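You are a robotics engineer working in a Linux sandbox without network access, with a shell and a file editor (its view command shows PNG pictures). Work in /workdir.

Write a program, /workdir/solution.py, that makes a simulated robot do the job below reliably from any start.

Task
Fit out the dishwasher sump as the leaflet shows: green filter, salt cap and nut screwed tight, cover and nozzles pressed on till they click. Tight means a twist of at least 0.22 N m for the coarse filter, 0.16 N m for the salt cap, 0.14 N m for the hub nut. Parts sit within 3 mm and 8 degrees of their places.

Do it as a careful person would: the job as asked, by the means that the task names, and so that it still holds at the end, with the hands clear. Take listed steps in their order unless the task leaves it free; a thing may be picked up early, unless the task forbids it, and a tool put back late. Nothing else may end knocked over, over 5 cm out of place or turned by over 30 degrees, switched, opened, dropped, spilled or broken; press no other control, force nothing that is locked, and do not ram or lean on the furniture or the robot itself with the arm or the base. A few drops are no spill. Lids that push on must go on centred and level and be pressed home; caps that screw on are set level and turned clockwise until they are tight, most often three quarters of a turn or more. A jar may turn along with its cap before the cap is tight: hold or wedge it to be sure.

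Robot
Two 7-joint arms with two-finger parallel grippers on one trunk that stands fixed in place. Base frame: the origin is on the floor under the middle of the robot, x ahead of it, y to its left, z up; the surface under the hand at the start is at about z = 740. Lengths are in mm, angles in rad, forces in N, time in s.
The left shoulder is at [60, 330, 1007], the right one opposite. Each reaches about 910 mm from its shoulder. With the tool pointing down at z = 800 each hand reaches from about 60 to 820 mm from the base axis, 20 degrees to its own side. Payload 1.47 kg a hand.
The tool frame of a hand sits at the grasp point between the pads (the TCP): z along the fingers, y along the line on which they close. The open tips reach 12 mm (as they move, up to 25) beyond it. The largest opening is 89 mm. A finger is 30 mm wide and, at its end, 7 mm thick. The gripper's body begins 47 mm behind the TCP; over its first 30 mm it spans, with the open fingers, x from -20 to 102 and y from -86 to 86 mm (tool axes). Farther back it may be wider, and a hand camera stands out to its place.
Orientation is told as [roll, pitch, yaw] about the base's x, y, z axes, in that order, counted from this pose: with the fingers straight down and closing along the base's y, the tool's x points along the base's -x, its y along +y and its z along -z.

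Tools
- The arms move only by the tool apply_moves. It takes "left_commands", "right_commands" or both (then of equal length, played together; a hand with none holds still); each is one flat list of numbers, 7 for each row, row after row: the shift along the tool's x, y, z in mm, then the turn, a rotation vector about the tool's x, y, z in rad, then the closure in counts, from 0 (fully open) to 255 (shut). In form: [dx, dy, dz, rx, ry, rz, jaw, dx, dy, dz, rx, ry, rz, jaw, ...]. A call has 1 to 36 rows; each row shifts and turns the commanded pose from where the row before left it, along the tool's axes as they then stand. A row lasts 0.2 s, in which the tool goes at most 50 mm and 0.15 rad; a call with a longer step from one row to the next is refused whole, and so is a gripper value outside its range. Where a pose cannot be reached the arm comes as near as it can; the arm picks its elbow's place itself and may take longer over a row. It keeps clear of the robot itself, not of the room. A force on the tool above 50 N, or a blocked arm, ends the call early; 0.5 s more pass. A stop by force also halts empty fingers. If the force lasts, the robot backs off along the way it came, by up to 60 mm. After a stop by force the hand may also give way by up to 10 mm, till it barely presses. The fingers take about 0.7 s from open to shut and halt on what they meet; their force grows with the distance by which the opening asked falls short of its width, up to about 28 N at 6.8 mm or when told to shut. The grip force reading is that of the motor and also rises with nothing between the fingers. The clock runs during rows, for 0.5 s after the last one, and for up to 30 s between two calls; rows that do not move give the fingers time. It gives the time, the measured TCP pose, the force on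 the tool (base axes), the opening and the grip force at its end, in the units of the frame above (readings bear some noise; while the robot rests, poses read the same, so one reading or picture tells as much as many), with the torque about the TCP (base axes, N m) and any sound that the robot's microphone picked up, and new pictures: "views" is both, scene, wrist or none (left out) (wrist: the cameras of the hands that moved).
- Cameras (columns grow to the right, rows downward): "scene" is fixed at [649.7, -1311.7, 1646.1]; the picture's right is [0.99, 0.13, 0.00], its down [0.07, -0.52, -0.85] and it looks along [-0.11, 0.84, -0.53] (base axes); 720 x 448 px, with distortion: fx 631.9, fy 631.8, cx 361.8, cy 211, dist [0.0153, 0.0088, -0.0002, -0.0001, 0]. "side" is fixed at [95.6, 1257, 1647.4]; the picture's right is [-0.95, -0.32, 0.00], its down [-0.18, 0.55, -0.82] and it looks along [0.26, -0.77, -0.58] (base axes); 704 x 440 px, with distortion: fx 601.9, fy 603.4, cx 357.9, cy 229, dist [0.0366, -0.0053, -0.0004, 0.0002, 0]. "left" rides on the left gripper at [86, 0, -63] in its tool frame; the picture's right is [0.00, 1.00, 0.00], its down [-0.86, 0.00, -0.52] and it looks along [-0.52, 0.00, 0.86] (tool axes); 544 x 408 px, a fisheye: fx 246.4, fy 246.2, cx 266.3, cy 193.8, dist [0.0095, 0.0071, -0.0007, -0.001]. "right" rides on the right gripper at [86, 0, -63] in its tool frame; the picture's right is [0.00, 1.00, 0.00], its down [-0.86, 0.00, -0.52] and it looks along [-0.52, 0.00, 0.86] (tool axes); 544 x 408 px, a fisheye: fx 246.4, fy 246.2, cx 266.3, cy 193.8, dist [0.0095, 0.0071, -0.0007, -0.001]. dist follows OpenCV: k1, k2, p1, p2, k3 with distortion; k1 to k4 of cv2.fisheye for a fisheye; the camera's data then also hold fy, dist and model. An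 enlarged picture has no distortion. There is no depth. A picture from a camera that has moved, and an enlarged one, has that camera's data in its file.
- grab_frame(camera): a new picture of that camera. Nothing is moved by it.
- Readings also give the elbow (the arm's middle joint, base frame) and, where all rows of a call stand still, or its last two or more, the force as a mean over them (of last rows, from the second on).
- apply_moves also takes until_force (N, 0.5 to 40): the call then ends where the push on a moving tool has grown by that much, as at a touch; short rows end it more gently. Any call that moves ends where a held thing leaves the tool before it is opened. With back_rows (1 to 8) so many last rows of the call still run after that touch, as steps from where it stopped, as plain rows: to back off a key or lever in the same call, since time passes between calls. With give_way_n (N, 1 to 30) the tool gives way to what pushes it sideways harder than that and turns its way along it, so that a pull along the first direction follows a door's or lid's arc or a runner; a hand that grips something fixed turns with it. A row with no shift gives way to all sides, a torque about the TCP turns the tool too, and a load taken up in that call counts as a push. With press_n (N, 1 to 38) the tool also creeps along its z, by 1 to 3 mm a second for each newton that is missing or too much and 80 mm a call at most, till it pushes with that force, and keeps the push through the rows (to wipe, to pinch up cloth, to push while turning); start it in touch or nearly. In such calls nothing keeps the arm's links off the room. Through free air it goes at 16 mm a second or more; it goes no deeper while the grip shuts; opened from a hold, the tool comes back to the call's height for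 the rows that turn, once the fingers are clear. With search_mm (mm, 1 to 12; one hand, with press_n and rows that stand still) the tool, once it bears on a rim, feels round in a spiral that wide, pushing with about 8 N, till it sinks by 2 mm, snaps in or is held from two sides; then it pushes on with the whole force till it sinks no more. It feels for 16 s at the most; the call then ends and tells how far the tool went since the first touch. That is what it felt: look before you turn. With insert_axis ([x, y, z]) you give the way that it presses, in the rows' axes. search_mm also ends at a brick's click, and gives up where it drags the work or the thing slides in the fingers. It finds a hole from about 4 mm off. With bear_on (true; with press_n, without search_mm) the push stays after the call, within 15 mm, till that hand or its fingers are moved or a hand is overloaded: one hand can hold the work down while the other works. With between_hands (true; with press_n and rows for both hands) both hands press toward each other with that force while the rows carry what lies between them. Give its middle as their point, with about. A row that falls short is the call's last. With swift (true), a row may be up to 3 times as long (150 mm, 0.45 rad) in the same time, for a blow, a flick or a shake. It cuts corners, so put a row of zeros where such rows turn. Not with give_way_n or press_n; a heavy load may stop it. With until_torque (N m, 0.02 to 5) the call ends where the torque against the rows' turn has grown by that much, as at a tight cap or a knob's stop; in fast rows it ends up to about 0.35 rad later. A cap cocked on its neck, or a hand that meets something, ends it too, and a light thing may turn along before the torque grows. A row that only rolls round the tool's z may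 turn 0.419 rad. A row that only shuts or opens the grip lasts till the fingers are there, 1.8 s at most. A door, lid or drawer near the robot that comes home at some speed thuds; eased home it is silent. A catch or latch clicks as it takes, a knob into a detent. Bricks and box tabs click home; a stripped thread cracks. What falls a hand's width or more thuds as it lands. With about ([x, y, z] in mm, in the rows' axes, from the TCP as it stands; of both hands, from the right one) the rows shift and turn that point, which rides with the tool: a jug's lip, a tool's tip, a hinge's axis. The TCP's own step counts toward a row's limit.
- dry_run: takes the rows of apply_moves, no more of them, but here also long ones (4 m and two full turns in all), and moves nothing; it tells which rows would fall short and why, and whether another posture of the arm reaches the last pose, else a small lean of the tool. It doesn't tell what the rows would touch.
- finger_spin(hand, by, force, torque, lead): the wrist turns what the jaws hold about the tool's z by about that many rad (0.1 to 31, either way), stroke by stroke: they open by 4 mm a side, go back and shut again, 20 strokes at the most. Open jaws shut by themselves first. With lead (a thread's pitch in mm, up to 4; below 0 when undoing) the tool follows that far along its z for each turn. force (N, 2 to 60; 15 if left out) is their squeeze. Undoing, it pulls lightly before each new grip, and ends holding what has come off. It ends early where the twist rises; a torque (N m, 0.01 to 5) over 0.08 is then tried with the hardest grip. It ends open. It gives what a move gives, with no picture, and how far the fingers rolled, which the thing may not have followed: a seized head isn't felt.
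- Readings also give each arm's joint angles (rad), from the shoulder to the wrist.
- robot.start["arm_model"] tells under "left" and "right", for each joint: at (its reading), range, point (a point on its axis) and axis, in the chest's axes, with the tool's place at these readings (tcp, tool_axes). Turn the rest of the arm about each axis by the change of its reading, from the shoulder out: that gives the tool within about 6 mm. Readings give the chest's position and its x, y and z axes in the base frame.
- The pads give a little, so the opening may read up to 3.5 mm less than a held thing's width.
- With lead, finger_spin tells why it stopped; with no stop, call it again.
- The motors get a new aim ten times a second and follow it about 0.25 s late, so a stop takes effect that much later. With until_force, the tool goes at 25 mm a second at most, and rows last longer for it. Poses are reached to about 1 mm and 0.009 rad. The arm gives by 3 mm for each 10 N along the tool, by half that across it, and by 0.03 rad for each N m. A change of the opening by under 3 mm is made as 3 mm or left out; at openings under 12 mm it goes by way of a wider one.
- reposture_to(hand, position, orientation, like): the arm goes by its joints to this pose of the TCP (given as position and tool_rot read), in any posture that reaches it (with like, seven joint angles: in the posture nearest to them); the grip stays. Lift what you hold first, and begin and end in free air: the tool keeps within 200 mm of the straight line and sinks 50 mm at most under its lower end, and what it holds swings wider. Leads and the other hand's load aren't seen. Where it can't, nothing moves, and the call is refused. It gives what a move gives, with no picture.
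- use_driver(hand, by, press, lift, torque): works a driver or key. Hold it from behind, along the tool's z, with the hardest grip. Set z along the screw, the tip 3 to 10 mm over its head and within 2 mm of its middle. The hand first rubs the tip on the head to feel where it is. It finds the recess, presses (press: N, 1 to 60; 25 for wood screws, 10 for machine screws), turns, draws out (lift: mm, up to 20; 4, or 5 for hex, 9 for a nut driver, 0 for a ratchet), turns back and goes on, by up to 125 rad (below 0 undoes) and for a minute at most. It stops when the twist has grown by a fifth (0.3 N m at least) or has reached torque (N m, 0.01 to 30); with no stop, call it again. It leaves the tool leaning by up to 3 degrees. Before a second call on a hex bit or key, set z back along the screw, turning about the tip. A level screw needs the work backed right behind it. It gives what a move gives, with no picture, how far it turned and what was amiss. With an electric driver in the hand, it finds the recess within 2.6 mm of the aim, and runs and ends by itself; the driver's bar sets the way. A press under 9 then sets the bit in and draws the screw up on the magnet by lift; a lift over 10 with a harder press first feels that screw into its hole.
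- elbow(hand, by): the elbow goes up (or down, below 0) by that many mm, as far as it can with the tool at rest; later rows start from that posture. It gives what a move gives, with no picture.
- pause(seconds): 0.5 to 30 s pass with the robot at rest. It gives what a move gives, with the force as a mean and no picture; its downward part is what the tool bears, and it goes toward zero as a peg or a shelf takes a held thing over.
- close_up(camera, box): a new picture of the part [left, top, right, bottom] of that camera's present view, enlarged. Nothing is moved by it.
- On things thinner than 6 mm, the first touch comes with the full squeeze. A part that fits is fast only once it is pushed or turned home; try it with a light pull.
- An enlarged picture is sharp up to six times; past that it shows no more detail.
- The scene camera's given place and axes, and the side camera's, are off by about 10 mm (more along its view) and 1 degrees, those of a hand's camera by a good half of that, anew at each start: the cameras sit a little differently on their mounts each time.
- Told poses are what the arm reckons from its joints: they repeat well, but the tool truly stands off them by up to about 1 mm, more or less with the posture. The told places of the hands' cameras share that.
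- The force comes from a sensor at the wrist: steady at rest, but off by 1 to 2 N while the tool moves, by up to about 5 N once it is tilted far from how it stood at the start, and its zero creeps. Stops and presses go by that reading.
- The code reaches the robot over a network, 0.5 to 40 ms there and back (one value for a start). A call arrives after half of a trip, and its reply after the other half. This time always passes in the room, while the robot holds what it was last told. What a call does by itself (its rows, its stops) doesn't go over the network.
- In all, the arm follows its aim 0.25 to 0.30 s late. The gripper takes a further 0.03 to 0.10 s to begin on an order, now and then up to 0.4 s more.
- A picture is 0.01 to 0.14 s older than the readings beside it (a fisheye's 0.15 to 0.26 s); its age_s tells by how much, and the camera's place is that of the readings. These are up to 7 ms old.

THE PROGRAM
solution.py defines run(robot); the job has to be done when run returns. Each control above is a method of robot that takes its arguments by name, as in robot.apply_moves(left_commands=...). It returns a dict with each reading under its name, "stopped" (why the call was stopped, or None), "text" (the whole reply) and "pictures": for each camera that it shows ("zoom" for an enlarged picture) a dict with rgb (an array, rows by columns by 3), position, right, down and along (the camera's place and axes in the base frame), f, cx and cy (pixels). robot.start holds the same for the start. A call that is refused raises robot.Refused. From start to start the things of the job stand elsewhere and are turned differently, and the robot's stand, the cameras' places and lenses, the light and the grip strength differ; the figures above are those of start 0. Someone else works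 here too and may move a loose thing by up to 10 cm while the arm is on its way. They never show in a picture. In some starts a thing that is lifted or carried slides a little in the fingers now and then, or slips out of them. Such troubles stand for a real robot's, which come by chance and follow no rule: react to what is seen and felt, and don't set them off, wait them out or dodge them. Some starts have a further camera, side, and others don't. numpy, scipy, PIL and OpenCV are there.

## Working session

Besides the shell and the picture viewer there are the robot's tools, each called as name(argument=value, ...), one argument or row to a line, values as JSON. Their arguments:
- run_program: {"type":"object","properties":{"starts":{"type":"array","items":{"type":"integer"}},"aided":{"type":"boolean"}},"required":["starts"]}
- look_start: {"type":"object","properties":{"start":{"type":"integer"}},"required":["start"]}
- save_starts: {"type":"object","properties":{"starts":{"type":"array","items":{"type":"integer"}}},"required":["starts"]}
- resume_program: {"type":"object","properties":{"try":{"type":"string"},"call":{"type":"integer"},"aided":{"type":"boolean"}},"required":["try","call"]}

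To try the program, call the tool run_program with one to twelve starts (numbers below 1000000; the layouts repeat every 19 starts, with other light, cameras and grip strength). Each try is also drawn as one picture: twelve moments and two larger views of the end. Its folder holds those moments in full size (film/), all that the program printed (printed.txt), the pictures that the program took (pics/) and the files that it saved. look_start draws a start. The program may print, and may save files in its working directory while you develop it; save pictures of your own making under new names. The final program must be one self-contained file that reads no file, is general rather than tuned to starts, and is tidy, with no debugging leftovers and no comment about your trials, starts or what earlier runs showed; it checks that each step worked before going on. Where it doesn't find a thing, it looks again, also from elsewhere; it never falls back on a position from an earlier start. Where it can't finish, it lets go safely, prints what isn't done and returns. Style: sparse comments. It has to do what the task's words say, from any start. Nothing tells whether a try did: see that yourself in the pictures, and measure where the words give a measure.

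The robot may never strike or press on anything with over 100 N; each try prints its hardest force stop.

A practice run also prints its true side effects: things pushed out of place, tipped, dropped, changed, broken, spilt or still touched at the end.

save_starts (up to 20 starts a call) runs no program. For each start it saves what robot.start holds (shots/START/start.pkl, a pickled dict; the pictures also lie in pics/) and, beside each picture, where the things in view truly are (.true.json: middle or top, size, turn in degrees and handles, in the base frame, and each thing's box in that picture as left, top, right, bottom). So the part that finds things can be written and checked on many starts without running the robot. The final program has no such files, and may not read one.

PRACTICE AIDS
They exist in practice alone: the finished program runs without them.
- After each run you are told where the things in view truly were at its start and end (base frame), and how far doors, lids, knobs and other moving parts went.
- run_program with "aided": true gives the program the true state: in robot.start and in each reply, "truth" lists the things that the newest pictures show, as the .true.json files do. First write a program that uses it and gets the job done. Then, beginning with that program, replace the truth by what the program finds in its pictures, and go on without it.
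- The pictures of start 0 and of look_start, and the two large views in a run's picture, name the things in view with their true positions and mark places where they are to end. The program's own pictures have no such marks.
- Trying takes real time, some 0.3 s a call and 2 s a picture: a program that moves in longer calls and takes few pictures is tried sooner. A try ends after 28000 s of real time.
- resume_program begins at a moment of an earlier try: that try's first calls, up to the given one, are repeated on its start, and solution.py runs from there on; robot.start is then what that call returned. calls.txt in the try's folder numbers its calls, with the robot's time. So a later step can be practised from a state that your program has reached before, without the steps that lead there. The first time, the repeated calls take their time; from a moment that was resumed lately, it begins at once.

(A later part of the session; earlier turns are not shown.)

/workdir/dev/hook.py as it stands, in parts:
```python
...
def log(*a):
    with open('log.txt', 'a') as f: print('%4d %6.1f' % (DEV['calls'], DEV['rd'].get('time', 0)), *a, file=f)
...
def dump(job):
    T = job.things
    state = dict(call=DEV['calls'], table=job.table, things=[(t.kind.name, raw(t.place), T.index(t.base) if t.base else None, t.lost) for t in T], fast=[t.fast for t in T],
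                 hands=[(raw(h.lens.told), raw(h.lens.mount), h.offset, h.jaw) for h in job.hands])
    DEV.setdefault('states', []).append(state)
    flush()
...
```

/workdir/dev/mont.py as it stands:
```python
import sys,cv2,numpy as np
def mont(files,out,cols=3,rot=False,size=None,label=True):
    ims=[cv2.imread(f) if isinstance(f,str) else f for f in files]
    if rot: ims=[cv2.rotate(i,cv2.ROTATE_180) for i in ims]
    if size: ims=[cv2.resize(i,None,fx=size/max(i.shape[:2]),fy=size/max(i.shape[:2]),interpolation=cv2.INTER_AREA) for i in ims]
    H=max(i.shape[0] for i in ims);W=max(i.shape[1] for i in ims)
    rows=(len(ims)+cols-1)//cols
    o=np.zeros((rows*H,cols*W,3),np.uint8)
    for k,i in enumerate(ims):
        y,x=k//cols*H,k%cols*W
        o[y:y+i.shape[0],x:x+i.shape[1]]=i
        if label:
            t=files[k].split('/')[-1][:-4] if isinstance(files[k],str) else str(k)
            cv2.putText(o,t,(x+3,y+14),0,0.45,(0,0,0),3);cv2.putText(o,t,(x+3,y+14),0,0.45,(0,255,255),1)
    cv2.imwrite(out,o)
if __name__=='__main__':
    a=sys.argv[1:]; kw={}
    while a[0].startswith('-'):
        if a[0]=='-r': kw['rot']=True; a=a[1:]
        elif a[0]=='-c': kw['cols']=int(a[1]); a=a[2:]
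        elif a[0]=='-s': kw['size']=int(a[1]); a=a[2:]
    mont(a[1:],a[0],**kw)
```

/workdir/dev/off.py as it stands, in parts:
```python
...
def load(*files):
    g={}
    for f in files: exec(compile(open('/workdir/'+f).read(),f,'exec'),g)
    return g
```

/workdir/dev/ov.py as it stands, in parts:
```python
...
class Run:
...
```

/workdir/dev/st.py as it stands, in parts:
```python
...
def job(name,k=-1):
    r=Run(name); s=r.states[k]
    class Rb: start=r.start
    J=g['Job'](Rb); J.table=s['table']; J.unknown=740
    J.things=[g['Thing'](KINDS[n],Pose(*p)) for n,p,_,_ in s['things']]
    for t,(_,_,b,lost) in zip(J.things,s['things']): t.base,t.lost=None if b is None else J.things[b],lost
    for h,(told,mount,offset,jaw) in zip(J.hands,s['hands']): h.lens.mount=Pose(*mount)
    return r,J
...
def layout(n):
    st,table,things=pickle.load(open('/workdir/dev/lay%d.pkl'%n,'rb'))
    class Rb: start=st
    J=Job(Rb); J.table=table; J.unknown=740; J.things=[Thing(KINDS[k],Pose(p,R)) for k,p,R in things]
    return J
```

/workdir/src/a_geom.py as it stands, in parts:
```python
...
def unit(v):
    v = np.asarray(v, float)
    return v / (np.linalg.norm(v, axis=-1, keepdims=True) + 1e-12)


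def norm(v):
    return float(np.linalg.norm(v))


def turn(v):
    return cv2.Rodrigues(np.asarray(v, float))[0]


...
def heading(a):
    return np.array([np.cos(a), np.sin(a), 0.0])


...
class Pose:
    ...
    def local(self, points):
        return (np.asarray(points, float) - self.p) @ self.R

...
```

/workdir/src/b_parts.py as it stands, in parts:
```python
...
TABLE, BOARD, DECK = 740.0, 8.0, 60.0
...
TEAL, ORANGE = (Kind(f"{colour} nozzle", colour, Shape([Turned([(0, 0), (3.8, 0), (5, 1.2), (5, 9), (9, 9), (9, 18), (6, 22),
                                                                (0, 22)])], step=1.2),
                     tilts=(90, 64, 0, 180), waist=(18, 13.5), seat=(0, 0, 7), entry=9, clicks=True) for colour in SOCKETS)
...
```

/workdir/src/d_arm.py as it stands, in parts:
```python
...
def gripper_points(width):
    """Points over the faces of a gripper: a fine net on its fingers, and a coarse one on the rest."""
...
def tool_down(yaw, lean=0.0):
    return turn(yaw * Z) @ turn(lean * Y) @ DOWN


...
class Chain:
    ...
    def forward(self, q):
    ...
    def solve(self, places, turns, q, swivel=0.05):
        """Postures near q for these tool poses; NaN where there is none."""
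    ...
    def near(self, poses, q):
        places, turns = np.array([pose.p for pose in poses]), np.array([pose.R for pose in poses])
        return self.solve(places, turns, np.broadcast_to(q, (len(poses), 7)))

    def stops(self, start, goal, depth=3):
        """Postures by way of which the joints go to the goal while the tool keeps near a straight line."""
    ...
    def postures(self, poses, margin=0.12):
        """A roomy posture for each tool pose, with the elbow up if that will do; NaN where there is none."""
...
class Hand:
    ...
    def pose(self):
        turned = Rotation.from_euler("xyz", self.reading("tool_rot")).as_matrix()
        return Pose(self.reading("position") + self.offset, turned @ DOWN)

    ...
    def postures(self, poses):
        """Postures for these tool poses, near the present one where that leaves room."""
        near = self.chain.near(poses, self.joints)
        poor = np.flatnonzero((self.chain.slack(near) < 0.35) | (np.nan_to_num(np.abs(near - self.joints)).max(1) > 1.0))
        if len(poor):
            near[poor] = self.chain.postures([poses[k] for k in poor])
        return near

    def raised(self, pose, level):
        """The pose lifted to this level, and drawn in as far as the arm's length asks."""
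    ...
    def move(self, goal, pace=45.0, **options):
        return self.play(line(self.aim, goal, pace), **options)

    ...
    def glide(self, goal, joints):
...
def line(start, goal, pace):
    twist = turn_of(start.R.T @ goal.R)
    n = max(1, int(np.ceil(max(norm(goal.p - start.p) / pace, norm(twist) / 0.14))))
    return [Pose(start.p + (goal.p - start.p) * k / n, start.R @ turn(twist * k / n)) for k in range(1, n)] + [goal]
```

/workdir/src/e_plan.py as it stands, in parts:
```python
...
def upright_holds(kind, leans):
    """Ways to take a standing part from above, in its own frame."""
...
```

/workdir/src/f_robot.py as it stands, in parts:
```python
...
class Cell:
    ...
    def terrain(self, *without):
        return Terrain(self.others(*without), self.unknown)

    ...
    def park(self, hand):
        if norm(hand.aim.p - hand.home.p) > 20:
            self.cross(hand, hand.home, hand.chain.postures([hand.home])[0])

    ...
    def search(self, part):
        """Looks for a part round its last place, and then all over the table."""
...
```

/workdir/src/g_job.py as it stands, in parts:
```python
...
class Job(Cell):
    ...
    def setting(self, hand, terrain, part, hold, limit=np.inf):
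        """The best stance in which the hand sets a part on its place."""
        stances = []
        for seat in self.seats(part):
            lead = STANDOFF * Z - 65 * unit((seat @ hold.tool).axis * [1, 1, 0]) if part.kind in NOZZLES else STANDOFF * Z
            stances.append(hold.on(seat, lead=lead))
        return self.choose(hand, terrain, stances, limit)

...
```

View /tmp/top.png

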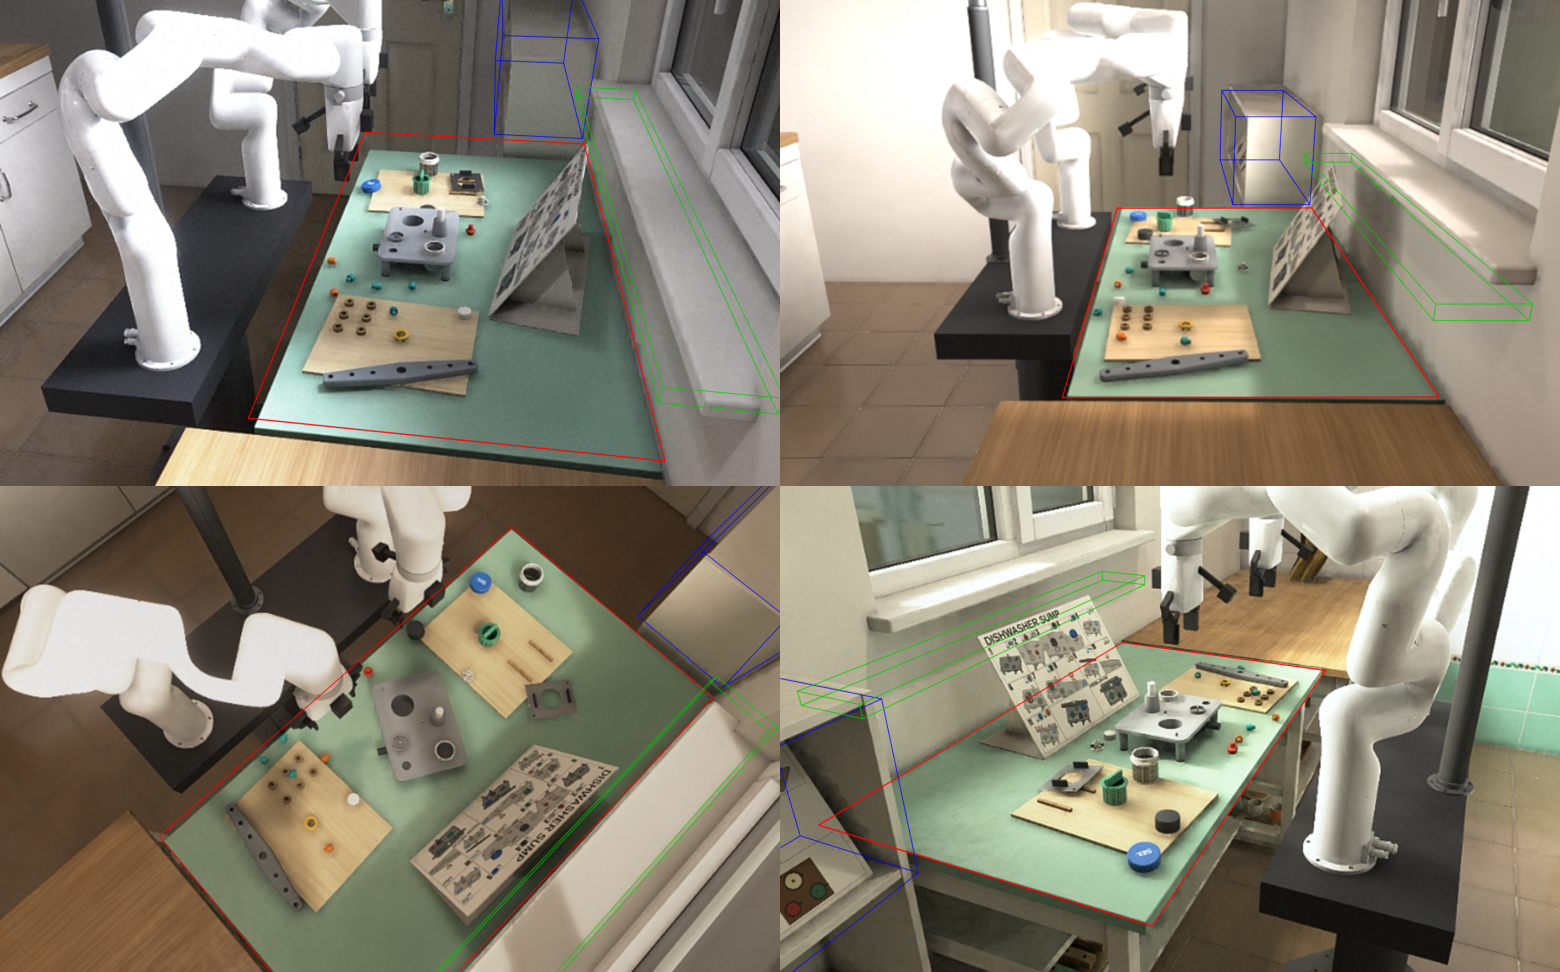

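```bash
cd /workdir; cat > /tmp/room3.py <<'E'
from st import *
def ray(n,k,x0,yl,u,v):
    p=pickle.load(open('/workdir/shots/%d/start.pkl'%n,'rb'))['pictures'][k]; h,w=p['rgb'].shape[:2]
    q=np.array([(u*w/780-p['cx'])/p['f'],(v*h/486-p['cy'])/p['f'],1]); d=unit(np.c_[p['right'],p['down'],p['along']]@q)
    return p['position']-[x0,yl,0],d
def tri(R):
    A=sum(np.eye(3)-np.outer(d,d) for o,d in R); b=sum((np.eye(3)-np.outer(d,d))@o for o,d in R); return np.linalg.solve(A,b)
print(tri([ray(0,'scene',292,724,185,428),ray(5,'side',194,526,997-780,402),ray(8,'scene',242,678,122,813-486)]))
print(tri([ray(0,'scene',292,724,255,430),ray(5,'side',194,526,1065-780,398),ray(8,'scene',242,678,160,836-486)]))
E
./py /tmp/room3.py; grep -n "SETBACK\|REFUSED" runs/044_start44/log.txt | cut -c1-150 | head -8
```

```text
[ -106.1 -1267.1   744. ]
[    5.4 -1237.7   730.9]
912: 839 1111.4    REFUSED reposture_to it found no way there; nothing moved
913: 839 1111.4   ! SETBACK in plug the robot refused a move (it found no way there; nothing moved)
949: 870 1155.5    REFUSED reposture_to it found no way there; nothing moved
950: 870 1155.5   ! SETBACK in plug the robot refused a move (it found no way there; nothing moved)
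1065: 970 1278.3   ! SETBACK in put_down the left hand fell short of its goal
1066: 970 1278.3   ! SETBACK in dislodge the left hand fell short of its goal
1073: 973 1281.0   ! SETBACK in put_down the left hand fell short of its goal
1074: 973 1281.0   ! SETBACK in unload the left hand fell short of its goal
```

```bash
cd /workdir; sed -n '905,915p;1050,1075p' runs/044_start44/log.txt | sed 's/head pan.*//' | cut -c1-260; ./py dev/mont.py -c 2 -s 640 /tmp/top.png $(ls runs/044_start44/film/* | tail -2)
```

```text
 832 1102.7     fit#143 pick teal nozzle v [134] score 0.81 [ 480.74 -266.21  757.51] tilt 90.0>120 yaw -150.2 moved [-0.09  0.31  0.5 ] [ 0.02  0.01 -0.  ]
 833 1104.1       . r apply 1  [ 466.8 -243.4  775. ] F [ 0.4  0.7 -0.3] Tz 0.0 w 17.5 
 834 1105.5       . r apply 4  [ 467.  -242.5  810.2] F [ 0.4  0.8 -1. ] Tz 0.0 w 17.5 
 836 1106.6     fit#144 check_grip teal nozzle v [135] score 0.79 [ 480.66 -265.48  792.93] tilt 90.1>120 yaw -146.1 moved [-0.22 -0.08  0.69] [ 0.25 -0.63  0.3 ]
 836 1106.6 > plug right
 837 1108.2       . r apply 4  [ 466.1 -243.5  934.2] F [ 0.8  0.9 -0.7] Tz 0.0 w 17.5 
 838 1111.4       . r repos 0  [386.  -85.7 933.8] F [-0.5  3.1  0.1] Tz -0.08 w 17.5 
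 839 1111.4    REFUSED reposture_to it found no way there; nothing moved
 839 1111.4   ! SETBACK in plug the robot refused a move (it found no way there; nothing moved)
 839 1111.4 > withdraw 
 840 1112.7       . r apply 4  [385.7 -85.4 973.7] F [-0.5  3.1 -0.4] Tz -0.07 w 17.5 
 957 1249.0 < detour <left cost 1.7 [ 253.7  -250.73  774.62] tilt 0.0>84 yaw 23.6 w 18+12 q [ 1.25  0.71  0.    1.6   0.    0.83 -1.48]> <left cost 1.5 [372.63 355.75 775.46] tilt 0.0>-150 yaw 30.0 w 18+12 q [-0.08 -0.09  0.    2.81 -0.    0.42 -2.7 ]> cpu 5.
 957 1249.0 > pick teal nozzle <left cost 1.7 [ 253.7  -250.73  774.62] tilt 0.0>84 yaw 23.6 w 18+12 q [ 1.25  0.71  0.    1.6   0.    0.83 -1.48]>
 958 1257.5       . l apply 1  [ 250.1  520.  1059.5] F [-0.5  0.6 -0.1] Tz 0.02 w 30.8 
 959 1262.5       . r repos 0  [ 249.9 -520.7 1059.7] F [ 0.7  0.5 -0.7] Tz 0.01 w 88.9 
 960 1264.2       . l repos 0  [251.  326.8 998.1] F [-0.6  0.9 -0.1] Tz 0.02 w 30.8 
 961 1265.8       . l repos 0  [251.9 134.4 936.8] F [-0.3  0.7  0.1] Tz 0.02 w 30.8 
 962 1268.0       . l repos 0  [253.6 -57.1 875.7] F [-0.7  0.7  0.2] Tz 0.02 w 30.8 
 963 1269.6       . l repos 0  [ 253.7 -250.8  814.8] F [-0.5  0.7  0. ] Tz 0.02 w 30.8 
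 964 1271.9       . l apply 9 {'until_force': 6} [ 253.7 -250.3  775. ] F [-0.5  0.8 -0.1] Tz 0.03 w 30.8 
 966 1273.0     fit#166 pick teal nozzle v [154] score 0.86 [ 252.1  -251.39  757.35] tilt 89.9>23 yaw 90.7 moved [0.71 0.29 0.21] [ 0.04 -0.09 -0.34]
 967 1274.2       . l apply 1  [ 253.7 -250.2  774.8] F [-0.5  0.9 -0.1] Tz 0.02 w 17.5 
 968 1276.4       . l apply 4  [ 253.3 -251.   809.7] F [-0.3  1.1  0.2] Tz 0.02 w 17.5 
 968 1276.4 > put_down left <left cost 1.5 [372.63 355.75 775.46] tilt 0.0>-150 yaw 30.0 w 18+12 q [-0.08 -0.09  0.    2.81 -0.    0.42 -2.7 ]>
 969 1277.6       . l apply 3  [ 253.6 -250.5  877.9] F [-0.2  0.7 -0.3] Tz 0.01 w 17.5 left hand out of reach, approached as far as the arm can: row 3 (row 3: the arm would meet the other arm; short by 27.0 mm and 0.0 rad)
 970 1278.3       . l apply 1  [ 253.7 -250.6  878. ] F [-0.2  0.7 -0.4] Tz 0.01 w 17.5 left hand out of reach, approached as far as the arm can: row 1 (row 1: the arm would meet the other arm; short by 27.0 mm and 0.0 rad)
 970 1278.3   ! SETBACK in put_down the left hand fell short of its goal
 970 1278.3   ! SETBACK in dislodge the left hand fell short of its goal
 970 1278.3 > withdraw 
 971 1279.1       . l apply 4  [ 253.7 -250.6  877.9] F [-0.3  0.6 -0.3] Tz 0.02 w 17.5 left hand out of reach, approached as far as the arm can: row 1 (row 1: the arm would meet the other arm; short by 10.0 mm and 0.0 rad)
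 971 1279.1 > unload left
 971 1279.1 > put_down left <left cost 0.3 [387.57 355.04 775.65] tilt 0.2>-137 yaw 150.4 w 18+12 q [-0.08 -0.04 -0.    2.76 -0.01  0.42 -0.59]>
 972 1280.2       . l apply 2  [ 253.7 -250.6  877.9] F [-0.3  0.6 -0.3] Tz 0.01 w 17.5 left hand out of reach, approached as far as the arm can: row 1 (row 1: the arm would meet the other arm; short by 28.0 mm and 0.0 rad)
 973 1281.0       . l apply 1  [ 253.7 -250.6  877.9] F [-0.4  0.6 -0.4] Tz 0.01 w 17.5 left hand out of reach, approached as far as the arm can: row 1 (row 1: the arm would meet the other arm; short by 28.0 mm and 0.0 rad)
 973 1281.0   ! SETBACK in put_down the left hand fell short of its goal
 973 1281.0   ! SETBACK in unload the left hand fell short of its goal
 973 1281.0   ! SETBACK in withdraw the left hand fell short of its goal
```

View /tmp/top.png

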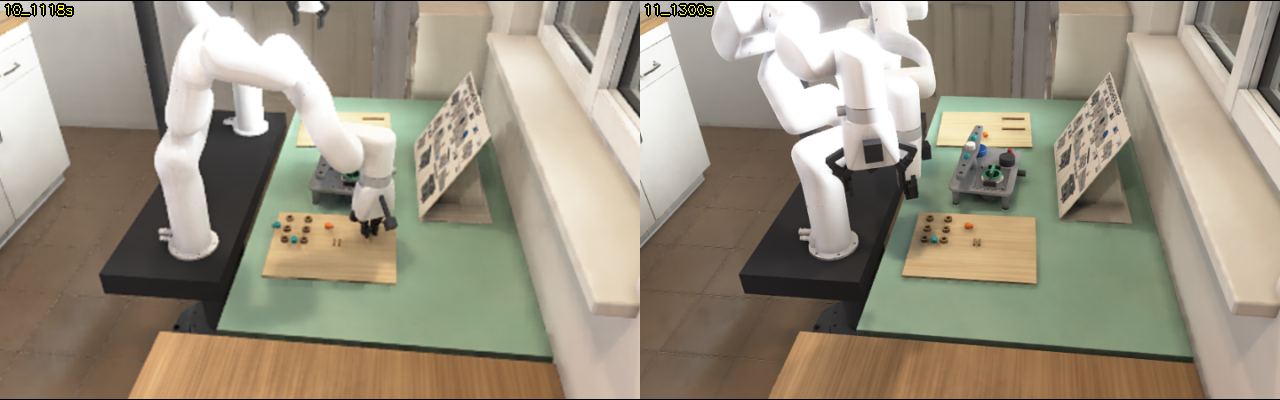

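```bash
cd /workdir; for d in runs/044_*; do for c in $(grep REFUSED $d/log.txt | awk '{print $1}'); do echo "== $d $c: $(grep -B6 "^ *$c .*REFUSED" $d/log.txt | grep -E "^ *[0-9]+ +[0-9.]+ >" | tail -1 | cut -c1-60)"; grep -E "^ *($((c-1))|$c)[ :.]" $d/calls.txt | cut -c1-330; done; done | head -60; sed -n 1,3p runs/044_start44/calls.txt | cut -c1-300
```

```text
== runs/044_start44 839:  836 1106.6 > plug right
838 1111.4 s reposture_to
839 1112.7 s apply_moves
== runs/044_start44 870:  867 1152.2 > plug right
869 1156.8 s apply_moves
870 1158.6 s reposture_to
== runs/044_start46 927:  924 1235.8 > plug right
926 1239.1 s reposture_to
927 1240.5 s apply_moves
== runs/044_start48 1072: 1069 1351.1 > plug right
1071 1355.8 s reposture_to
1072 1357.1 s apply_moves
== runs/044_start48 1175: 1174 1478.6 > plug left
1174 1480.4 s apply_moves
1175 1482.2 s apply_moves
== runs/044_start48 1213: 1210 1539.3 > plug left
1212 1548.4 s reposture_to
1213 1550.1 s reposture_to
== runs/044_start48 1249: 1246 1599.9 > plug left
1248 1608.8 s reposture_to
1249 1611.8 s apply_moves
== runs/044_start48 1285: 1282 1660.9 > plug left
1284 1675.2 s apply_moves
1285 1676.3 s apply_moves
== runs/044_start48 1320: 1317 1720.2 > plug left
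1319 1733.7 s apply_moves
1320 1734.8 s apply_moves
== runs/044_start50 941:  939 1321.4 > put_down left <left cost 5.1 [473.03 287.93 78
940 1322.9 s apply_moves
941 1324.2 s apply_moves
1 1.6 s reposture_to
2 3.3 s reposture_to
3 6.4 s reposture_to
```

```bash
cd /workdir; for d in runs/044_start4[468]; do awk '/> pick/{p=$0; s=""} / repos /{s=s " " $8 $9 $10 $11} /> plug/{s=""} /REFUSED/{print substr(p,1,190); print "      via" s}' $d/log.txt; done; awk '/> plug/{n++} n>=5' runs/044_start48/log.txt | grep -E "repos|plug|REFUSED" | sed 's/ F \[.*//' | tail -22
```

```text
 825 1093.8 > pick teal nozzle <right cost 2.5 [ 467.34 -242.76  775.13] tilt 4.1>120 yaw -60.4 w 18+12 q [ 0.42  0.19 -0.19  2.46 -0.07  0.47 -1.78]>
      via -85.7933.8]F[-0.5
 858 1140.3 > pick teal nozzle <right cost 1.5 [ 506.46 -254.92  775.38] tilt 4.0>-61 yaw 119.4 w 18+12 q [0.15 0.29 0.   2.29 0.12 0.59 1.11]>
      via -82.7934.8]F[0.1
 915 1222.7 > pick teal nozzle <right cost 1.4 [354.41 -87.89 767.55] tilt 4.0>-30 yaw 149.8 w 18+12 q [0.67 0.14 0.   2.55 0.14 0.48 1.07]>
      via 36.867.6]F[-0.6
1060 1336.9 > pick orange nozzle <right cost 0.4 [ 565.15 -274.89  775.24] tilt 4.1>-130 yaw 49.7 w 18+12 q [0.1  0.4  0.   2.14 0.1  0.55 2.29]>
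      via 417.5-101.5910.8]F
1160 1453.2 > pick orange nozzle <left cost 1.6 [ 270.82 -346.2   767.25] tilt 3.9>99 yaw -80.7 w 18+12 q [ 1.53  1.11 -0.5   1.02  0.52  1.05  2.78]>
      via
1201 1526.5 > pick orange nozzle <left cost 0.9 [387.15 264.49 775.72] tilt 4.1>-60 yaw 119.9 w 18+12 q [ 0.22 -0.01 -0.    2.7  -0.11  0.5  -0.74]>
      via 129.936.4]F[
1237 1588.5 > pick orange nozzle <left cost 1.1 [387.78 266.02 775.18] tilt 4.1>-60 yaw 120.1 w 18+12 q [ 0.21 -0.   -0.    2.69 -0.11  0.5  -0.74]>
      via 128.8934.8]F[
1273 1650.8 > pick orange nozzle <left cost 2.8 [388.81 293.66 775.27] tilt 4.1>60 yaw -120.1 w 18+12 q [ 0.11 -0.02 -0.02  2.72  0.14  0.48  1.01]>
      via 145.910.]F
1308 1708.6 > pick orange nozzle <left cost 3.4 [363.11 280.12 775.35] tilt 4.1>-179 yaw 0.5 w 18+6 q [ 0.61 -0.15 -0.5   2.88 -0.25  0.33 -2.79]>
      via 124.9935.2]F[
1328 1740.5       . l repos 0  [ 249.7  520.  1060. ]
1329 1744.4       . r repos 0  [ 343.3 -316.2 1044.6]
1330 1747.8       . r repos 0  [ 436.4 -112.9 1027.8]
1333 1753.7       . r repos 0  [ 407.6   54.7 1034.2]
1337 1759.5       . r repos 0  [ 328.8 -232.4 1047.8]
1338 1761.7       . r repos 0  [ 249.7 -519.8 1060.6]
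1339 1764.9       . l repos 0  [389.3 272.7 821.5]
1342 1768.7       . l repos 0  [386.5 289.5 822.1]
1346 1773.7       . l repos 0  [394.4 287.4 815.2]
1353 1780.5 > plug left
1355 1784.0       . l repos 0  [333.9 146.7 909.7]
1356 1785.9       . l repos 0  [274.2   7.7 910.2]
1363 1790.6     fit#231 plug socket v [209, 210] score 0.96 [345.62  48.45 852.94] tilt 0.6>133 yaw 29.3 moved [-2.83 -1.7   3.21] [ 0.02 -0.02  0.  ]
1402 1821.6       . l repos 0  [338.3  50.8 928.9]
1403 1823.0       . l repos 0  [344.3  60.9 929.2]
1407 1829.1       . l repos 0  [297.2 289.9 992.4]
1408 1832.9       . l repos 0  [ 249.7  519.7 1060. ]
1409 1834.8       . r repos 0  [ 310.5 -273.3 1044.3]
1410 1837.0       . r repos 0  [ 369.3  -29.5 1028.2]
1413 1842.0       . r repos 0  [ 561.7   53.6 1027.6]
1416 1847.1       . r repos 0  [ 405.7 -234.3 1043.8]
1417 1850.5       . r repos 0  [ 250.  -519.7 1060.8]
```

```bash
cd /workdir; cat > /tmp/t7.py <<'E'
from st import *
np.set_printoptions(precision=2)
for name,k,kind,q,side in (('044_start44',12,TEAL,[0.42,0.19,-0.19,2.46,-0.07,0.47,-1.78],1),('044_start46',11,TEAL,[0.67,0.14,0.,2.55,0.14,0.48,1.07],1),('044_start48',15,ORANGE,[0.1,0.4,0.,2.14,0.1,0.55,2.29],1),('044_start48',15,ORANGE,[0.22,-0.01,-0.,2.7,-0.11,0.5,-0.74],0)):
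    r=Run(name); calls=[s['call'] for s in r.states]
    ref=[int(l.split()[0]) for l in open(r.dir+'/log.txt') if 'REFUSED' in l][0]; k=max(i for i,c in enumerate(calls) if c<ref)
    r,J=job(name,k); h=J.hands[side]; part=[t for t in J.things if t.kind is kind and not t.base][0]
    h.readings[h.side+'_joint angles']=q; hold=upright_holds(kind,[0])[0]
    s=J.setting(h,J.terrain(part),part,hold); goal=s.tool+s.lead
    p,R=h.chain.forward(np.array([q]))[:2]; start=Pose(p[0],R[0]); level=goal.p[2]+35
    ends=h.chain.near([h.raised(start,level),h.raised(goal,level)],[q,s.joints]); print(name,h.side,'goal',goal.p.round(),'axis',goal.axis,'cost',s.cost)
    for st in [ends[0]]+h.chain.stops(*ends):
        P,R,pts,_=h.chain.forward(st[None]); print('   ',st,P[0].round(),'elbow',pts[0,3].round(),'wrist',pts[0,5].round(),pts[0,6].round())
print(h.chain.low,h.chain.high); print(h.chain.points.round(),h.chain.at,h.chain.axes)
E
./py /tmp/t7.py
```

```text
044_start44 right goal [305.  70. 910.] axis [ 0.96 -0.26 -0.07] cost 1.437424374825857
    [ 0.44 -0.16 -0.19  2.29 -0.12  0.99 -1.76] [ 470. -244.  945.] elbow [  68. -338. 1305.] wrist [ 388. -253. 1189.] [ 464. -235. 1094.]
    [ 1.1   0.12 -0.1   2.07 -0.65  1.47  0.36] [388. -87. 945.] elbow [ 105. -255. 1292.] wrist [ 280.   17. 1155.] [ 341.   11. 1048.]
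    [ 1.57  0.39 -0.    2.13 -1.32  1.66  2.54] [305.  70. 945.] elbow [  60. -170. 1258.] wrist [  60.   92. 1025.] [160. 109. 955.]
044_start46 right goal [334. 161. 907.] axis [ 1.   -0.   -0.07] cost 1.3044354996854803
    [ 0.65 -0.25 -0.    2.37  0.07  1.05  1.14] [355. -88. 942.] elbow [  44. -343. 1304.] wrist [ 308. -141. 1191.] [ 364.  -93. 1092.]
    [ 1.23  0.26 -0.    1.88 -0.66  1.46  1.8 ] [345.  37. 942.] elbow [ 103. -211. 1276.] wrist [ 213.  100. 1155.] [ 276.  114. 1050.]
    [ 1.5   0.46 -0.    2.03 -1.59  1.47  2.49] [334. 161. 942.] elbow [  73. -153. 1246.] wrist [  92.  115. 1020.] [185. 161. 953.]
044_start48 right goal [266.  69. 907.] axis [ 0.96 -0.26 -0.07] cost 0.22274804119534386
    [ 0.09  0.12 -0.    1.99  0.06  0.98  2.33] [ 566. -273.  942.] elbow [ 146. -322. 1292.] wrist [ 478. -291. 1184.] [ 559. -281. 1092.]
    [ 0.88  0.18 -0.    1.97 -0.57  1.49  2.36] [ 416. -102.  942.] elbow [ 126. -250. 1286.] wrist [ 335.    4. 1164.] [ 391.   -6. 1054.]
    [ 1.66  0.39 -0.    2.13 -1.24  1.71  2.56] [266.  69. 942.] elbow [  45. -170. 1257.] wrist [  22.   91. 1023.] [121. 107. 953.]
044_start48 left goal [636. 100. 909.] axis [-0.26 -0.96 -0.07] cost 0.335517198832009
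    [ 0.24 -0.41  0.    2.5  -0.06  1.1  -0.79] [386. 263. 944.] elbow [  -6.  346. 1297.] wrist [ 321.  267. 1194.] [ 391.  254. 1094.]
    [-0.04  0.89  0.    1.32  1.33  1.76 -2.24] [636. 100. 944.] elbow [ 320.  339. 1151.] wrist [ 642.  350. 1009.] [675. 244. 955.]
[-3.05 -2.02 -3.05 -0.05 -3.05 -1.66 -3.05] [3.05 2.06 3.05 3.16 3.05 3.11 3.05]
[[  60.  330. 1007.]
 [  60.  330. 1007.]
 [  38.  394. 1292.]
 [  82.  368. 1301.]
 [ 379.  180. 1306.]
 [ 379.  180. 1306.]
 [ 442.  137. 1210.]] [ 1.25 -0.23 -0.69  1.96 -0.15  1.37 -2.54] [[ 0.    0.   -1.  ]
 [ 0.95  0.32  0.  ]
 [ 0.07 -0.22 -0.97]
 [ 0.53  0.83 -0.15]
 [-0.81  0.55  0.2 ]
 [ 0.56  0.83 -0.  ]
 [ 0.   -0.    1.  ]]
```

```bash
cd /workdir; cat build.sh; cat > dev/x5.py <<'E'


import pickle
def run(robot):
    J = Job(robot); rng = np.random.default_rng(int(robot.start['left_position'][0] * 10)); out = []
    J.unknown = TABLE + 140
    for h in J.hands: J.park(h)
    for it in range(70):
        h = J.hands[it // 35]; o = J.hands[1 - it // 35]
        try:
            J.park(o)
            for _ in range(50):
                flat = rng.random() < 0.6
                p = np.array([rng.uniform(330, 450), -h.outward * rng.uniform(-250, 300), rng.uniform(925, 980)])
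                R = tool_down(rng.uniform(-1.2, 1.2), -1.5) if flat else tool_down(rng.uniform(-np.pi, np.pi), rng.uniform(-0.5, 0.5))
                if flat: R = turn(rng.uniform(-1.2, 1.2) * Z) @ tool_down(np.pi, 1.5)
                if flat and R[0, 2] < 0: R = turn(np.pi * Z) @ R
                goal = Pose(p, R); q = h.chain.postures([goal])[0]
                if not np.isnan(q).any(): break
            q0 = h.joints
            try: h.glide(goal, q)
            except Setback as e:
                out.append(dict(kind='refused', side=h.side, q0=h.joints, q=q, other=o.joints, text=str(e))); continue
            for k in range(2):
                a = np.pi + h.outward * rng.uniform(-0.9, 1.3); start = h.aim
                path = line(start, start + (330 * heading(a) + rng.uniform(-60, 30) * Z), 15); rows = []
                for before, after in zip([start] + path, path): rows += [*before.local(after.p), 0, 0, 0, 0]
                r = robot.apply_moves(**{h.side + '_commands': [float(v) for v in rows]}); h.readings.update(r); h.aim = h.pose
                txt = ' '.join(l for l in r['text'].split('\n') if 'reach' in l or 'stopp' in l)
                out.append(dict(kind='limit', side=h.side, q=h.joints, other=o.joints, text=txt, p=h.pose.p, R=h.pose.R))
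                h.move(start)
        except Setback as e:
            out.append(dict(kind='error', text=str(e)))
        pickle.dump((robot.start['arm_model'], out), open('probe.pkl', 'wb'))
    print(collections.Counter(o['kind'] for o in out))
E
./build.sh src/a_geom.py src/b_parts.py src/c_vision.py src/c2_spot.py src/d_arm.py src/e_plan.py src/f_robot.py src/g_job.py dev/x5.py
```

```text
#!/bin/sh
# usage: build.sh files...  -> solution.py
cd /workdir && cat "$@" > solution.py && python3 -m py_compile solution.py && wc -l solution.py
1880 solution.py
```

run_program(
  starts=[4,13],
)

```text
start 4: the program ran to its end; ended at 1006 s after 382 calls; force stops 0; side effects: none; picture: runs/045_start4/film.png
truly, at the start (base frame, mm): dishwasher sump middle [648.0, -87.0, 805.0], turned 177.0 degrees; pump impeller middle [439.0, 283.0, 755.0], turned -3.0 degrees; check valve middle [468.0, -29.0, 754.0], turned -166.0 degrees; sieve plate middle [713.0, 146.0, 761.0], turned -13.0 degrees; fine filter middle [573.0, 345.0, 778.0], turned 39.0 degrees; bearing ring middle [630.0, -395.0, 757.0], turned -90.0 degrees; spare spray arm middle [619.0, -485.0, 756.0], turned 0.0 degrees; pump cover middle [439.0, 64.0, 752.0], turned -15.0 degrees; coarse filter middle [598.0, 220.0, 778.0], turned 70.0 degrees; salt cap middle [695.0, 352.0, 754.0], turned 46.0 degrees; hub nut middle [475.0, -576.0, 748.0], turned 154.0 degrees; orange nozzle middle [444.0, -237.0, 749.0], turned 27.0 degrees; teal nozzle middle [441.0, -100.0, 749.0], turned 92.0 degrees; teal nozzle middle [654.0, -279.0, 757.0], turned -154.0 degrees; teal nozzle middle [483.0, -74.0, 749.0], turned -167.0 degrees; teal nozzle middle [413.0, -145.0, 749.0], turned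 -10.0 degrees
truly, at the end (base frame, mm): dishwasher sump middle [648.0, -87.0, 805.0], turned 177.0 degrees; pump impeller middle [439.0, 283.0, 755.0], turned -3.0 degrees; check valve middle [468.0, -29.0, 754.0], turned -166.0 degrees; sieve plate middle [713.0, 146.0, 761.0], turned -13.0 degrees; fine filter middle [573.0, 345.0, 778.0], turned 39.0 degrees; bearing ring middle [630.0, -395.0, 757.0], turned -90.0 degrees; spare spray arm middle [619.0, -485.0, 756.0], turned 0.0 degrees; pump cover middle [439.0, 64.0, 752.0], turned -15.0 degrees; coarse filter middle [598.0, 220.0, 778.0], turned 70.0 degrees; salt cap middle [695.0, 352.0, 754.0], turned 46.0 degrees; hub nut middle [475.0, -576.0, 748.0], turned 154.0 degrees; orange nozzle middle [444.0, -237.0, 749.0], turned 27.0 degrees; teal nozzle middle [441.0, -100.0, 749.0], turned 92.0 degrees; teal nozzle middle [654.0, -279.0, 757.0], turned -154.0 degrees; teal nozzle middle [483.0, -74.0, 749.0], turned -167.0 degrees; teal nozzle middle [413.0, -145.0, 749.0], turned -10.0 degrees
Counter({'limit': 114, 'refused': 13})

start 13: the program ran to its end; ended at 1075 s after 385 calls; force stops 0; side effects: none; picture: runs/045_start13/film.png
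truly, at the start (base frame, mm): dishwasher sump middle [600.0, -16.0, 805.0], turned 14.0 degrees; pump impeller middle [465.0, 155.0, 750.0], turned 134.0 degrees; check valve middle [665.0, 307.0, 762.0], turned 123.0 degrees; sieve plate middle [754.0, 490.0, 759.0], turned 28.0 degrees; fine filter middle [604.0, 534.0, 774.0], turned 160.0 degrees; bearing ring middle [610.0, -305.0, 757.0], turned -90.0 degrees; spare spray arm middle [547.0, -459.0, 754.0], turned 166.0 degrees; pump cover middle [641.0, 179.0, 752.0], turned 52.0 degrees; coarse filter middle [613.0, 373.0, 778.0], turned -92.0 degrees; salt cap middle [482.0, 390.0, 757.0], turned -124.0 degrees; hub nut middle [697.0, -225.0, 756.0], turned 109.0 degrees; orange nozzle middle [624.0, -256.0, 757.0], turned -25.0 degrees; teal nozzle middle [483.0, -189.0, 757.0], turned -155.0 degrees; teal nozzle middle [519.0, -362.0, 757.0], turned 50.0 degrees; teal nozzle middle [637.0, -365.0, 757.0], turned 137.0 degrees; teal nozzle middle [428.0, 40.0, 749.0], turned 83.0 degrees
truly, at the end (base frame, mm): dishwasher sump middle [600.0, -16.0, 805.0], turned 14.0 degrees; pump impeller middle [465.0, 155.0, 750.0], turned 134.0 degrees; check valve middle [665.0, 307.0, 762.0], turned 123.0 degrees; sieve plate middle [754.0, 490.0, 759.0], turned 28.0 degrees; fine filter middle [604.0, 534.0, 774.0], turned 160.0 degrees; bearing ring middle [610.0, -305.0, 757.0], turned -90.0 degrees; spare spray arm middle [547.0, -459.0, 754.0], turned 166.0 degrees; pump cover middle [641.0, 179.0, 752.0], turned 52.0 degrees; coarse filter middle [613.0, 373.0, 778.0], turned -92.0 degrees; salt cap middle [482.0, 390.0, 757.0], turned -124.0 degrees; hub nut middle [697.0, -225.0, 756.0], turned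 109.0 degrees; orange nozzle middle [624.0, -256.0, 757.0], turned -25.0 degrees; teal nozzle middle [483.0, -189.0, 757.0], turned -155.0 degrees; teal nozzle middle [519.0, -362.0, 757.0], turned 50.0 degrees; teal nozzle middle [637.0, -365.0, 757.0], turned 137.0 degrees; teal nozzle middle [428.0, 40.0, 749.0], turned 83.0 degrees
Counter({'limit': 126, 'refused': 7})
```

```bash
cd /workdir; cat > /tmp/t8.py <<'E'
from st import *
import re
np.set_printoptions(precision=2)
J=layout(4); D=[]
for f in glob.glob('/workdir/runs/045_*/probe.pkl'): D+=pickle.load(open(f,'rb'))[1]
def pts(side,q):
    h=J.hands[side=='right']; P,R,p,_=h.chain.forward(np.array(q)[None]); p=p[0]; tool=Pose(P[0],R[0])
    arm=np.r_[np.linspace(p[1],p[3],7),np.linspace(p[3],p[5],8)[1:],np.linspace(p[5],tool(-200*Z),3)[1:],[tool(-150*Z)]]
    return arm,tool(np.concatenate(gripper_points(89))[::3]),h.shoulder
def dist(a,b): return np.linalg.norm(a[:,None]-b,axis=2).min()
rows=collections.defaultdict(list)
for d in D:
    if d['kind']=='error': continue
    m=re.search(r'\(row \d+: ([^;]*);',d['text']); why=d['kind'] if d['kind']=='refused' else m.group(1) if m else 'free'
    A,Gp,s=pts(d['side'],d['q']); O,OG,so=pts('left' if d['side']=='right' else 'right',d['other'])
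    col=lambda s:np.linspace(s-270*Z,s,10); pole=np.linspace([-70,0,740],[-70,0,1600],40)
    rows[why].append([dist(A[3:],pole),dist(Gp,pole),dist(A,np.r_[O,col(so)]),dist(Gp,np.r_[O,col(so)]),dist(A[12:],np.r_[A[:4],col(s)]),dist(Gp,np.r_[A[:7],col(s)]),A[6:,0].min()])
for why,v in rows.items():
    v=np.array(v); print(why,len(v),'   [arm-pole grip-pole arm-other grip-other arm-own grip-own]')
    if why=='free': print('  min',v.min(0).round()); print(np.sort(v,0)[:6].round().astype(int).T)
    else: print(v[:22].round().astype(int).tolist())
E
./py /tmp/t8.py
```

```text
the arm would meet the robot's body 75    [arm-pole grip-pole arm-other grip-other arm-own grip-own]
[[30, 13, 250, 220, 346, 191, -143], [240, 316, 485, 557, 114, 51, 15], [245, 178, 464, 415, 148, 64, -85], [60, 93, 255, 264, 293, 183, -30], [49, 121, 258, 129, 268, 347, -21], [284, 181, 489, 432, 168, 63, -146], [62, 141, 351, 396, 220, 63, -29], [144, 216, 385, 447, 182, 52, 46], [374, 318, 595, 560, 153, 60, -210], [308, 292, 543, 497, 151, 62, -227], [50, 128, 319, 366, 229, 67, -41], [257, 335, 500, 566, 112, 60, 89], [49, 115, 294, 313, 271, 162, -21], [113, 192, 382, 425, 185, 49, 3], [146, 225, 395, 445, 170, 56, 31], [171, 221, 201, 199, 322, 184, 63], [88, 5, 228, 179, 267, 300, 16], [444, 400, 624, 561, 145, 187, -63], [63, 117, 306, 225, 247, 284, -25], [64, 10, 362, 238, 213, 241, -88], [76, 117, 343, 292, 234, 205, -41], [331, 360, 556, 530, 143, 169, 15]]
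the arm would meet the other arm 66    [arm-pole grip-pole arm-other grip-other arm-own grip-own]
[[220, 285, 202, 237, 342, 310, 133], [199, 242, 179, 258, 364, 245, 119], [171, 228, 163, 154, 333, 197, 47], [212, 238, 197, 122, 358, 380, 98], [166, 152, 162, 118, 351, 354, 80], [191, 201, 187, 124, 367, 357, 91], [209, 291, 192, 129, 387, 391, 104], [205, 246, 194, 133, 354, 399, 93], [189, 300, 197, 246, 351, 342, 99], [240, 305, 230, 125, 337, 431, 118], [75, 167, 179, 60, 307, 388, -13], [255, 358, 190, 115, 439, 363, 175], [146, 190, 216, 84, 276, 392, 73], [90, 206, 203, 221, 327, 319, -24], [231, 319, 166, 132, 335, 385, 134], [236, 325, 169, 137, 337, 386, 140], [248, 307, 211, 237, 341, 230, 140], [217, 245, 193, 110, 371, 395, 110], [98, 180, 189, 129, 311, 363, 7], [102, 207, 203, 222, 328, 318, -2], [133, 329, 180, 252, 373, 360, 34], [230, 237, 249, 136, 343, 383, 96]]
refused 20    [arm-pole grip-pole arm-other grip-other arm-own grip-own]
[[168, 347, 123, 143, 385, 387, 87], [203, 364, 201, 224, 365, 385, 109], [160, 273, 171, 200, 353, 344, 78], [187, 321, 163, 238, 382, 321, 99], [207, 403, 183, 241, 396, 379, 119], [187, 351, 160, 209, 383, 364, 101], [191, 380, 154, 213, 398, 368, 106], [159, 291, 159, 135, 342, 388, 77], [148, 342, 79, 126, 408, 363, 73], [355, 458, 571, 566, 294, 336, 68], [199, 396, 147, 230, 425, 314, 120], [170, 324, 101, 182, 418, 293, 94], [203, 272, 295, 240, 269, 367, 78], [184, 332, 162, 128, 348, 414, 93], [160, 312, 95, 172, 412, 289, 83], [182, 382, 133, 167, 398, 391, 100], [196, 397, 159, 186, 393, 394, 109], [177, 336, 97, 175, 438, 261, 101], [175, 338, 132, 199, 395, 343, 93], [174, 370, 113, 182, 411, 360, 96]]
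free 78    [arm-pole grip-pole arm-other grip-other arm-own grip-own]
  min [  44.    9.  185.   82.  116.   69. -230.]
[[  44   47   61   72   76   79]
 [   9   10   12   17   17   22]
 [ 185  185  186  187  187  190]
 [  82  109  137  137  140  141]
 [ 116  123  147  148  154  159]
 [  69   69   70   73   76   76]
 [-230 -218 -211 -186 -184 -183]]
the arm is stretched 7    [arm-pole grip-pole arm-other grip-other arm-own grip-own]
[[220, 385, 178, 134, 450, 335, 142], [264, 419, 256, 206, 450, 312, 185], [210, 435, 195, 141, 449, 357, 135], [257, 394, 244, 164, 450, 315, 179], [201, 356, 168, 127, 450, 294, 124], [212, 417, 191, 150, 450, 343, 136], [209, 387, 182, 93, 450, 327, 131]]
joint 2, 4 at its end (1 is at the shoulder) 1    [arm-pole grip-pole arm-other grip-other arm-own grip-own]
[[279, 189, 495, 410, 113, 121, 120]]
joint 2, 7 at its end (1 is at the shoulder) 1    [arm-pole grip-pole arm-other grip-other arm-own grip-own]
[[161, 99, 393, 337, 192, 159, -220]]
joint 5 at its end (1 is at the shoulder) 1    [arm-pole grip-pole arm-other grip-other arm-own grip-own]
[[298, 299, 479, 359, 191, 294, -8]]
joint 4, 7 at its end (1 is at the shoulder) 6    [arm-pole grip-pole arm-other grip-other arm-own grip-own]
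[[297, 270, 518, 419, 112, 190, -97], [371, 303, 566, 436, 114, 194, -32], [375, 306, 570, 438, 114, 194, -15], [373, 330, 582, 460, 113, 197, -44], [374, 334, 586, 462, 113, 200, -6], [371, 333, 583, 460, 115, 202, -8]]
joint 4, 5, 7 at its end (1 is at the shoulder) 1    [arm-pole grip-pole arm-other grip-other arm-own grip-own]
[[332, 297, 535, 412, 124, 219, -29]]
joint 4 at its end (1 is at the shoulder) 1    [arm-pole grip-pole arm-other grip-other arm-own grip-own]
[[220, 205, 495, 413, 113, 128, 35]]
joint 5, 7 at its end (1 is at the shoulder) 2    [arm-pole grip-pole arm-other grip-other arm-own grip-own]
[[325, 297, 511, 392, 154, 248, -19], [312, 273, 488, 360, 155, 249, -11]]
joint 1 at its end (1 is at the shoulder) 1    [arm-pole grip-pole arm-other grip-other arm-own grip-own]
[[237, 177, 224, 140, 333, 383, 151]]
```

```bash
cd /workdir; cat > /tmp/t9.py <<'E'
exec(open('/tmp/t8.py').read().split('rows=')[0])
c=collections.defaultdict(list)
for d in D:
    if d['kind']=='error': continue
    m=re.search(r'\(row \d+: ([^;]*);',d['text']); why=d['kind'] if d['kind']=='refused' else m.group(1) if m else 'free'
    A,Gp,s=pts(d['side'],d['q']); O,OG,so=pts('left' if d['side']=='right' else 'right',d['other'])
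    O=np.r_[np.linspace(so-270*Z,so,10)[:-1],O]
    if 'other' in why:
        M=np.linalg.norm(A[:,None]-O,axis=2); i,j=np.unravel_index(M.argmin(),M.shape); N=np.linalg.norm(Gp[:,None]-O,axis=2)
        c['o'].append((int(M.min()),int(i),int(j)-9,int(N.min()),int(np.unravel_index(N.argmin(),N.shape)[1])-9))
    if 'body' in why and dist(Gp,np.r_[A[:7],np.linspace(s-270*Z,s,10)])>85 and dist(A[12:],np.r_[A[:4],np.linspace(s-270*Z,s,10)])>150:
        c['b'].append([(int(dist(A[3:],np.linspace([x,0,740],[x,0,1600],80))),int(dist(Gp,np.linspace([x,0,740],[x,0,1600],80)))) for x in (-70,-100,-130)])
    if why=='free': c['f'].append([(int(dist(A[3:],np.linspace([x,0,740],[x,0,1600],80))),int(dist(Gp,np.linspace([x,0,740],[x,0,1600],80)))) for x in (-70,-100,-130)])
print(sorted(c['o'])[::2]); print(np.array(c['b']).transpose(1,0,2)[1:].tolist()); print(np.sort(np.array(c['f']),0)[:4].transpose(1,2,0).tolist())
print(D[0]['other'],pts('right',D[0]['other'])[0][[0,6,13]])
h=J.hands[0]
for p,yaw in (((250,520,1060),1.2),((200,700,1080),1.2),((100,750,1080),1.5),((330,620,1100),1.2)):
    q=h.chain.postures([Pose(p,tool_down(yaw))]); print(p,q,h.chain.forward(q)[2][0,3])
E
./py /tmp/t9.py
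```

```text
[(149, 16, -2, 96, -3), (161, 15, -2, 126, -3), (163, 15, -2, 154, -3), (165, 16, -2, 83, -2), (166, 15, 3, 120, 2), (169, 15, -1, 137, -2), (178, 13, 0, 257, -4), (179, 13, 0, 249, -3), (179, 13, 0, 257, -3), (180, 13, 0, 251, -3), (180, 15, -1, 126, -3), (181, 13, 0, 259, -3), (181, 15, 2, 124, 1), (182, 13, 1, 257, -2), (182, 15, -2, 174, -4), (185, 13, 1, 260, -3), (187, 15, 2, 123, 0), (189, 15, -2, 162, -3), (190, 16, 0, 114, 0), (191, 15, 0, 138, -2), (193, 16, 1, 109, 0), (194, 15, 2, 133, 0), (196, 16, 2, 122, 0), (197, 13, 2, 234, -3), (202, 13, 1, 221, -4), (203, 13, 1, 221, -3), (205, 15, -1, 205, -3), (208, 16, 0, 114, -3), (210, 14, -1, 237, -2), (225, 16, 0, 134, -1), (228, 16, -2, 93, -2), (236, 16, 1, 123, 0), (249, 16, 0, 98, 0)]
[[[50, 26], [82, 120], [78, 146], [79, 139], [195, 249], [117, 25], [86, 145], [78, 34], [93, 146], [84, 103], [95, 144], [72, 146], [67, 145], [67, 145], [66, 145], [231, 144], [79, 135], [66, 145], [82, 80], [67, 146], [76, 144], [70, 144], [69, 52], [91, 145], [72, 145], [85, 85], [91, 145], [79, 141], [102, 139], [74, 145], [82, 131], [70, 63], [99, 191], [92, 196], [66, 144]], [[68, 44], [109, 149], [108, 172], [109, 165], [220, 278], [147, 50], [113, 175], [93, 64], [115, 175], [109, 131], [125, 166], [96, 174], [96, 172], [97, 175], [96, 175], [254, 170], [108, 161], [95, 170], [111, 106], [97, 176], [103, 174], [99, 168], [94, 81], [114, 175], [100, 175], [113, 110], [118, 174], [109, 165], [129, 167], [104, 174], [104, 161], [98, 90], [129, 219], [121, 225], [96, 173]]]
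[[[43, 47, 60, 72], [4, 8, 12, 15]], [[55, 70, 78, 100], [30, 34, 40, 41]], [[75, 95, 101, 120], [58, 60, 64, 68]]]
[-0.72 -0.73 -0.05  2.39 -0.03  1.48 -2.69] [[  60.23 -330.08 1007.  ]
 [ -58.89 -229.58 1260.63]
 [ 194.44 -468.32 1307.06]]
(250, 520, 1060) [[-0.79 -0.73  0.    2.39 -0.    1.48 -2.73]] [ -49.9   219.99 1260.92]
(200, 700, 1080) [[-2.68 -0.77  0.99  1.96  0.63  1.65  2.55]] [ 243.99  287.37 1237.13]
(100, 750, 1080) [[-0.24 -0.43 -1.    1.91 -0.36  1.48 -2.8 ]] [ -43.11  350.26 1285.56]
(330, 620, 1100) [[-0.21 -0.32 -0.5   1.94 -0.15  1.49 -2.62]] [   7.81  344.35 1299.75]
```

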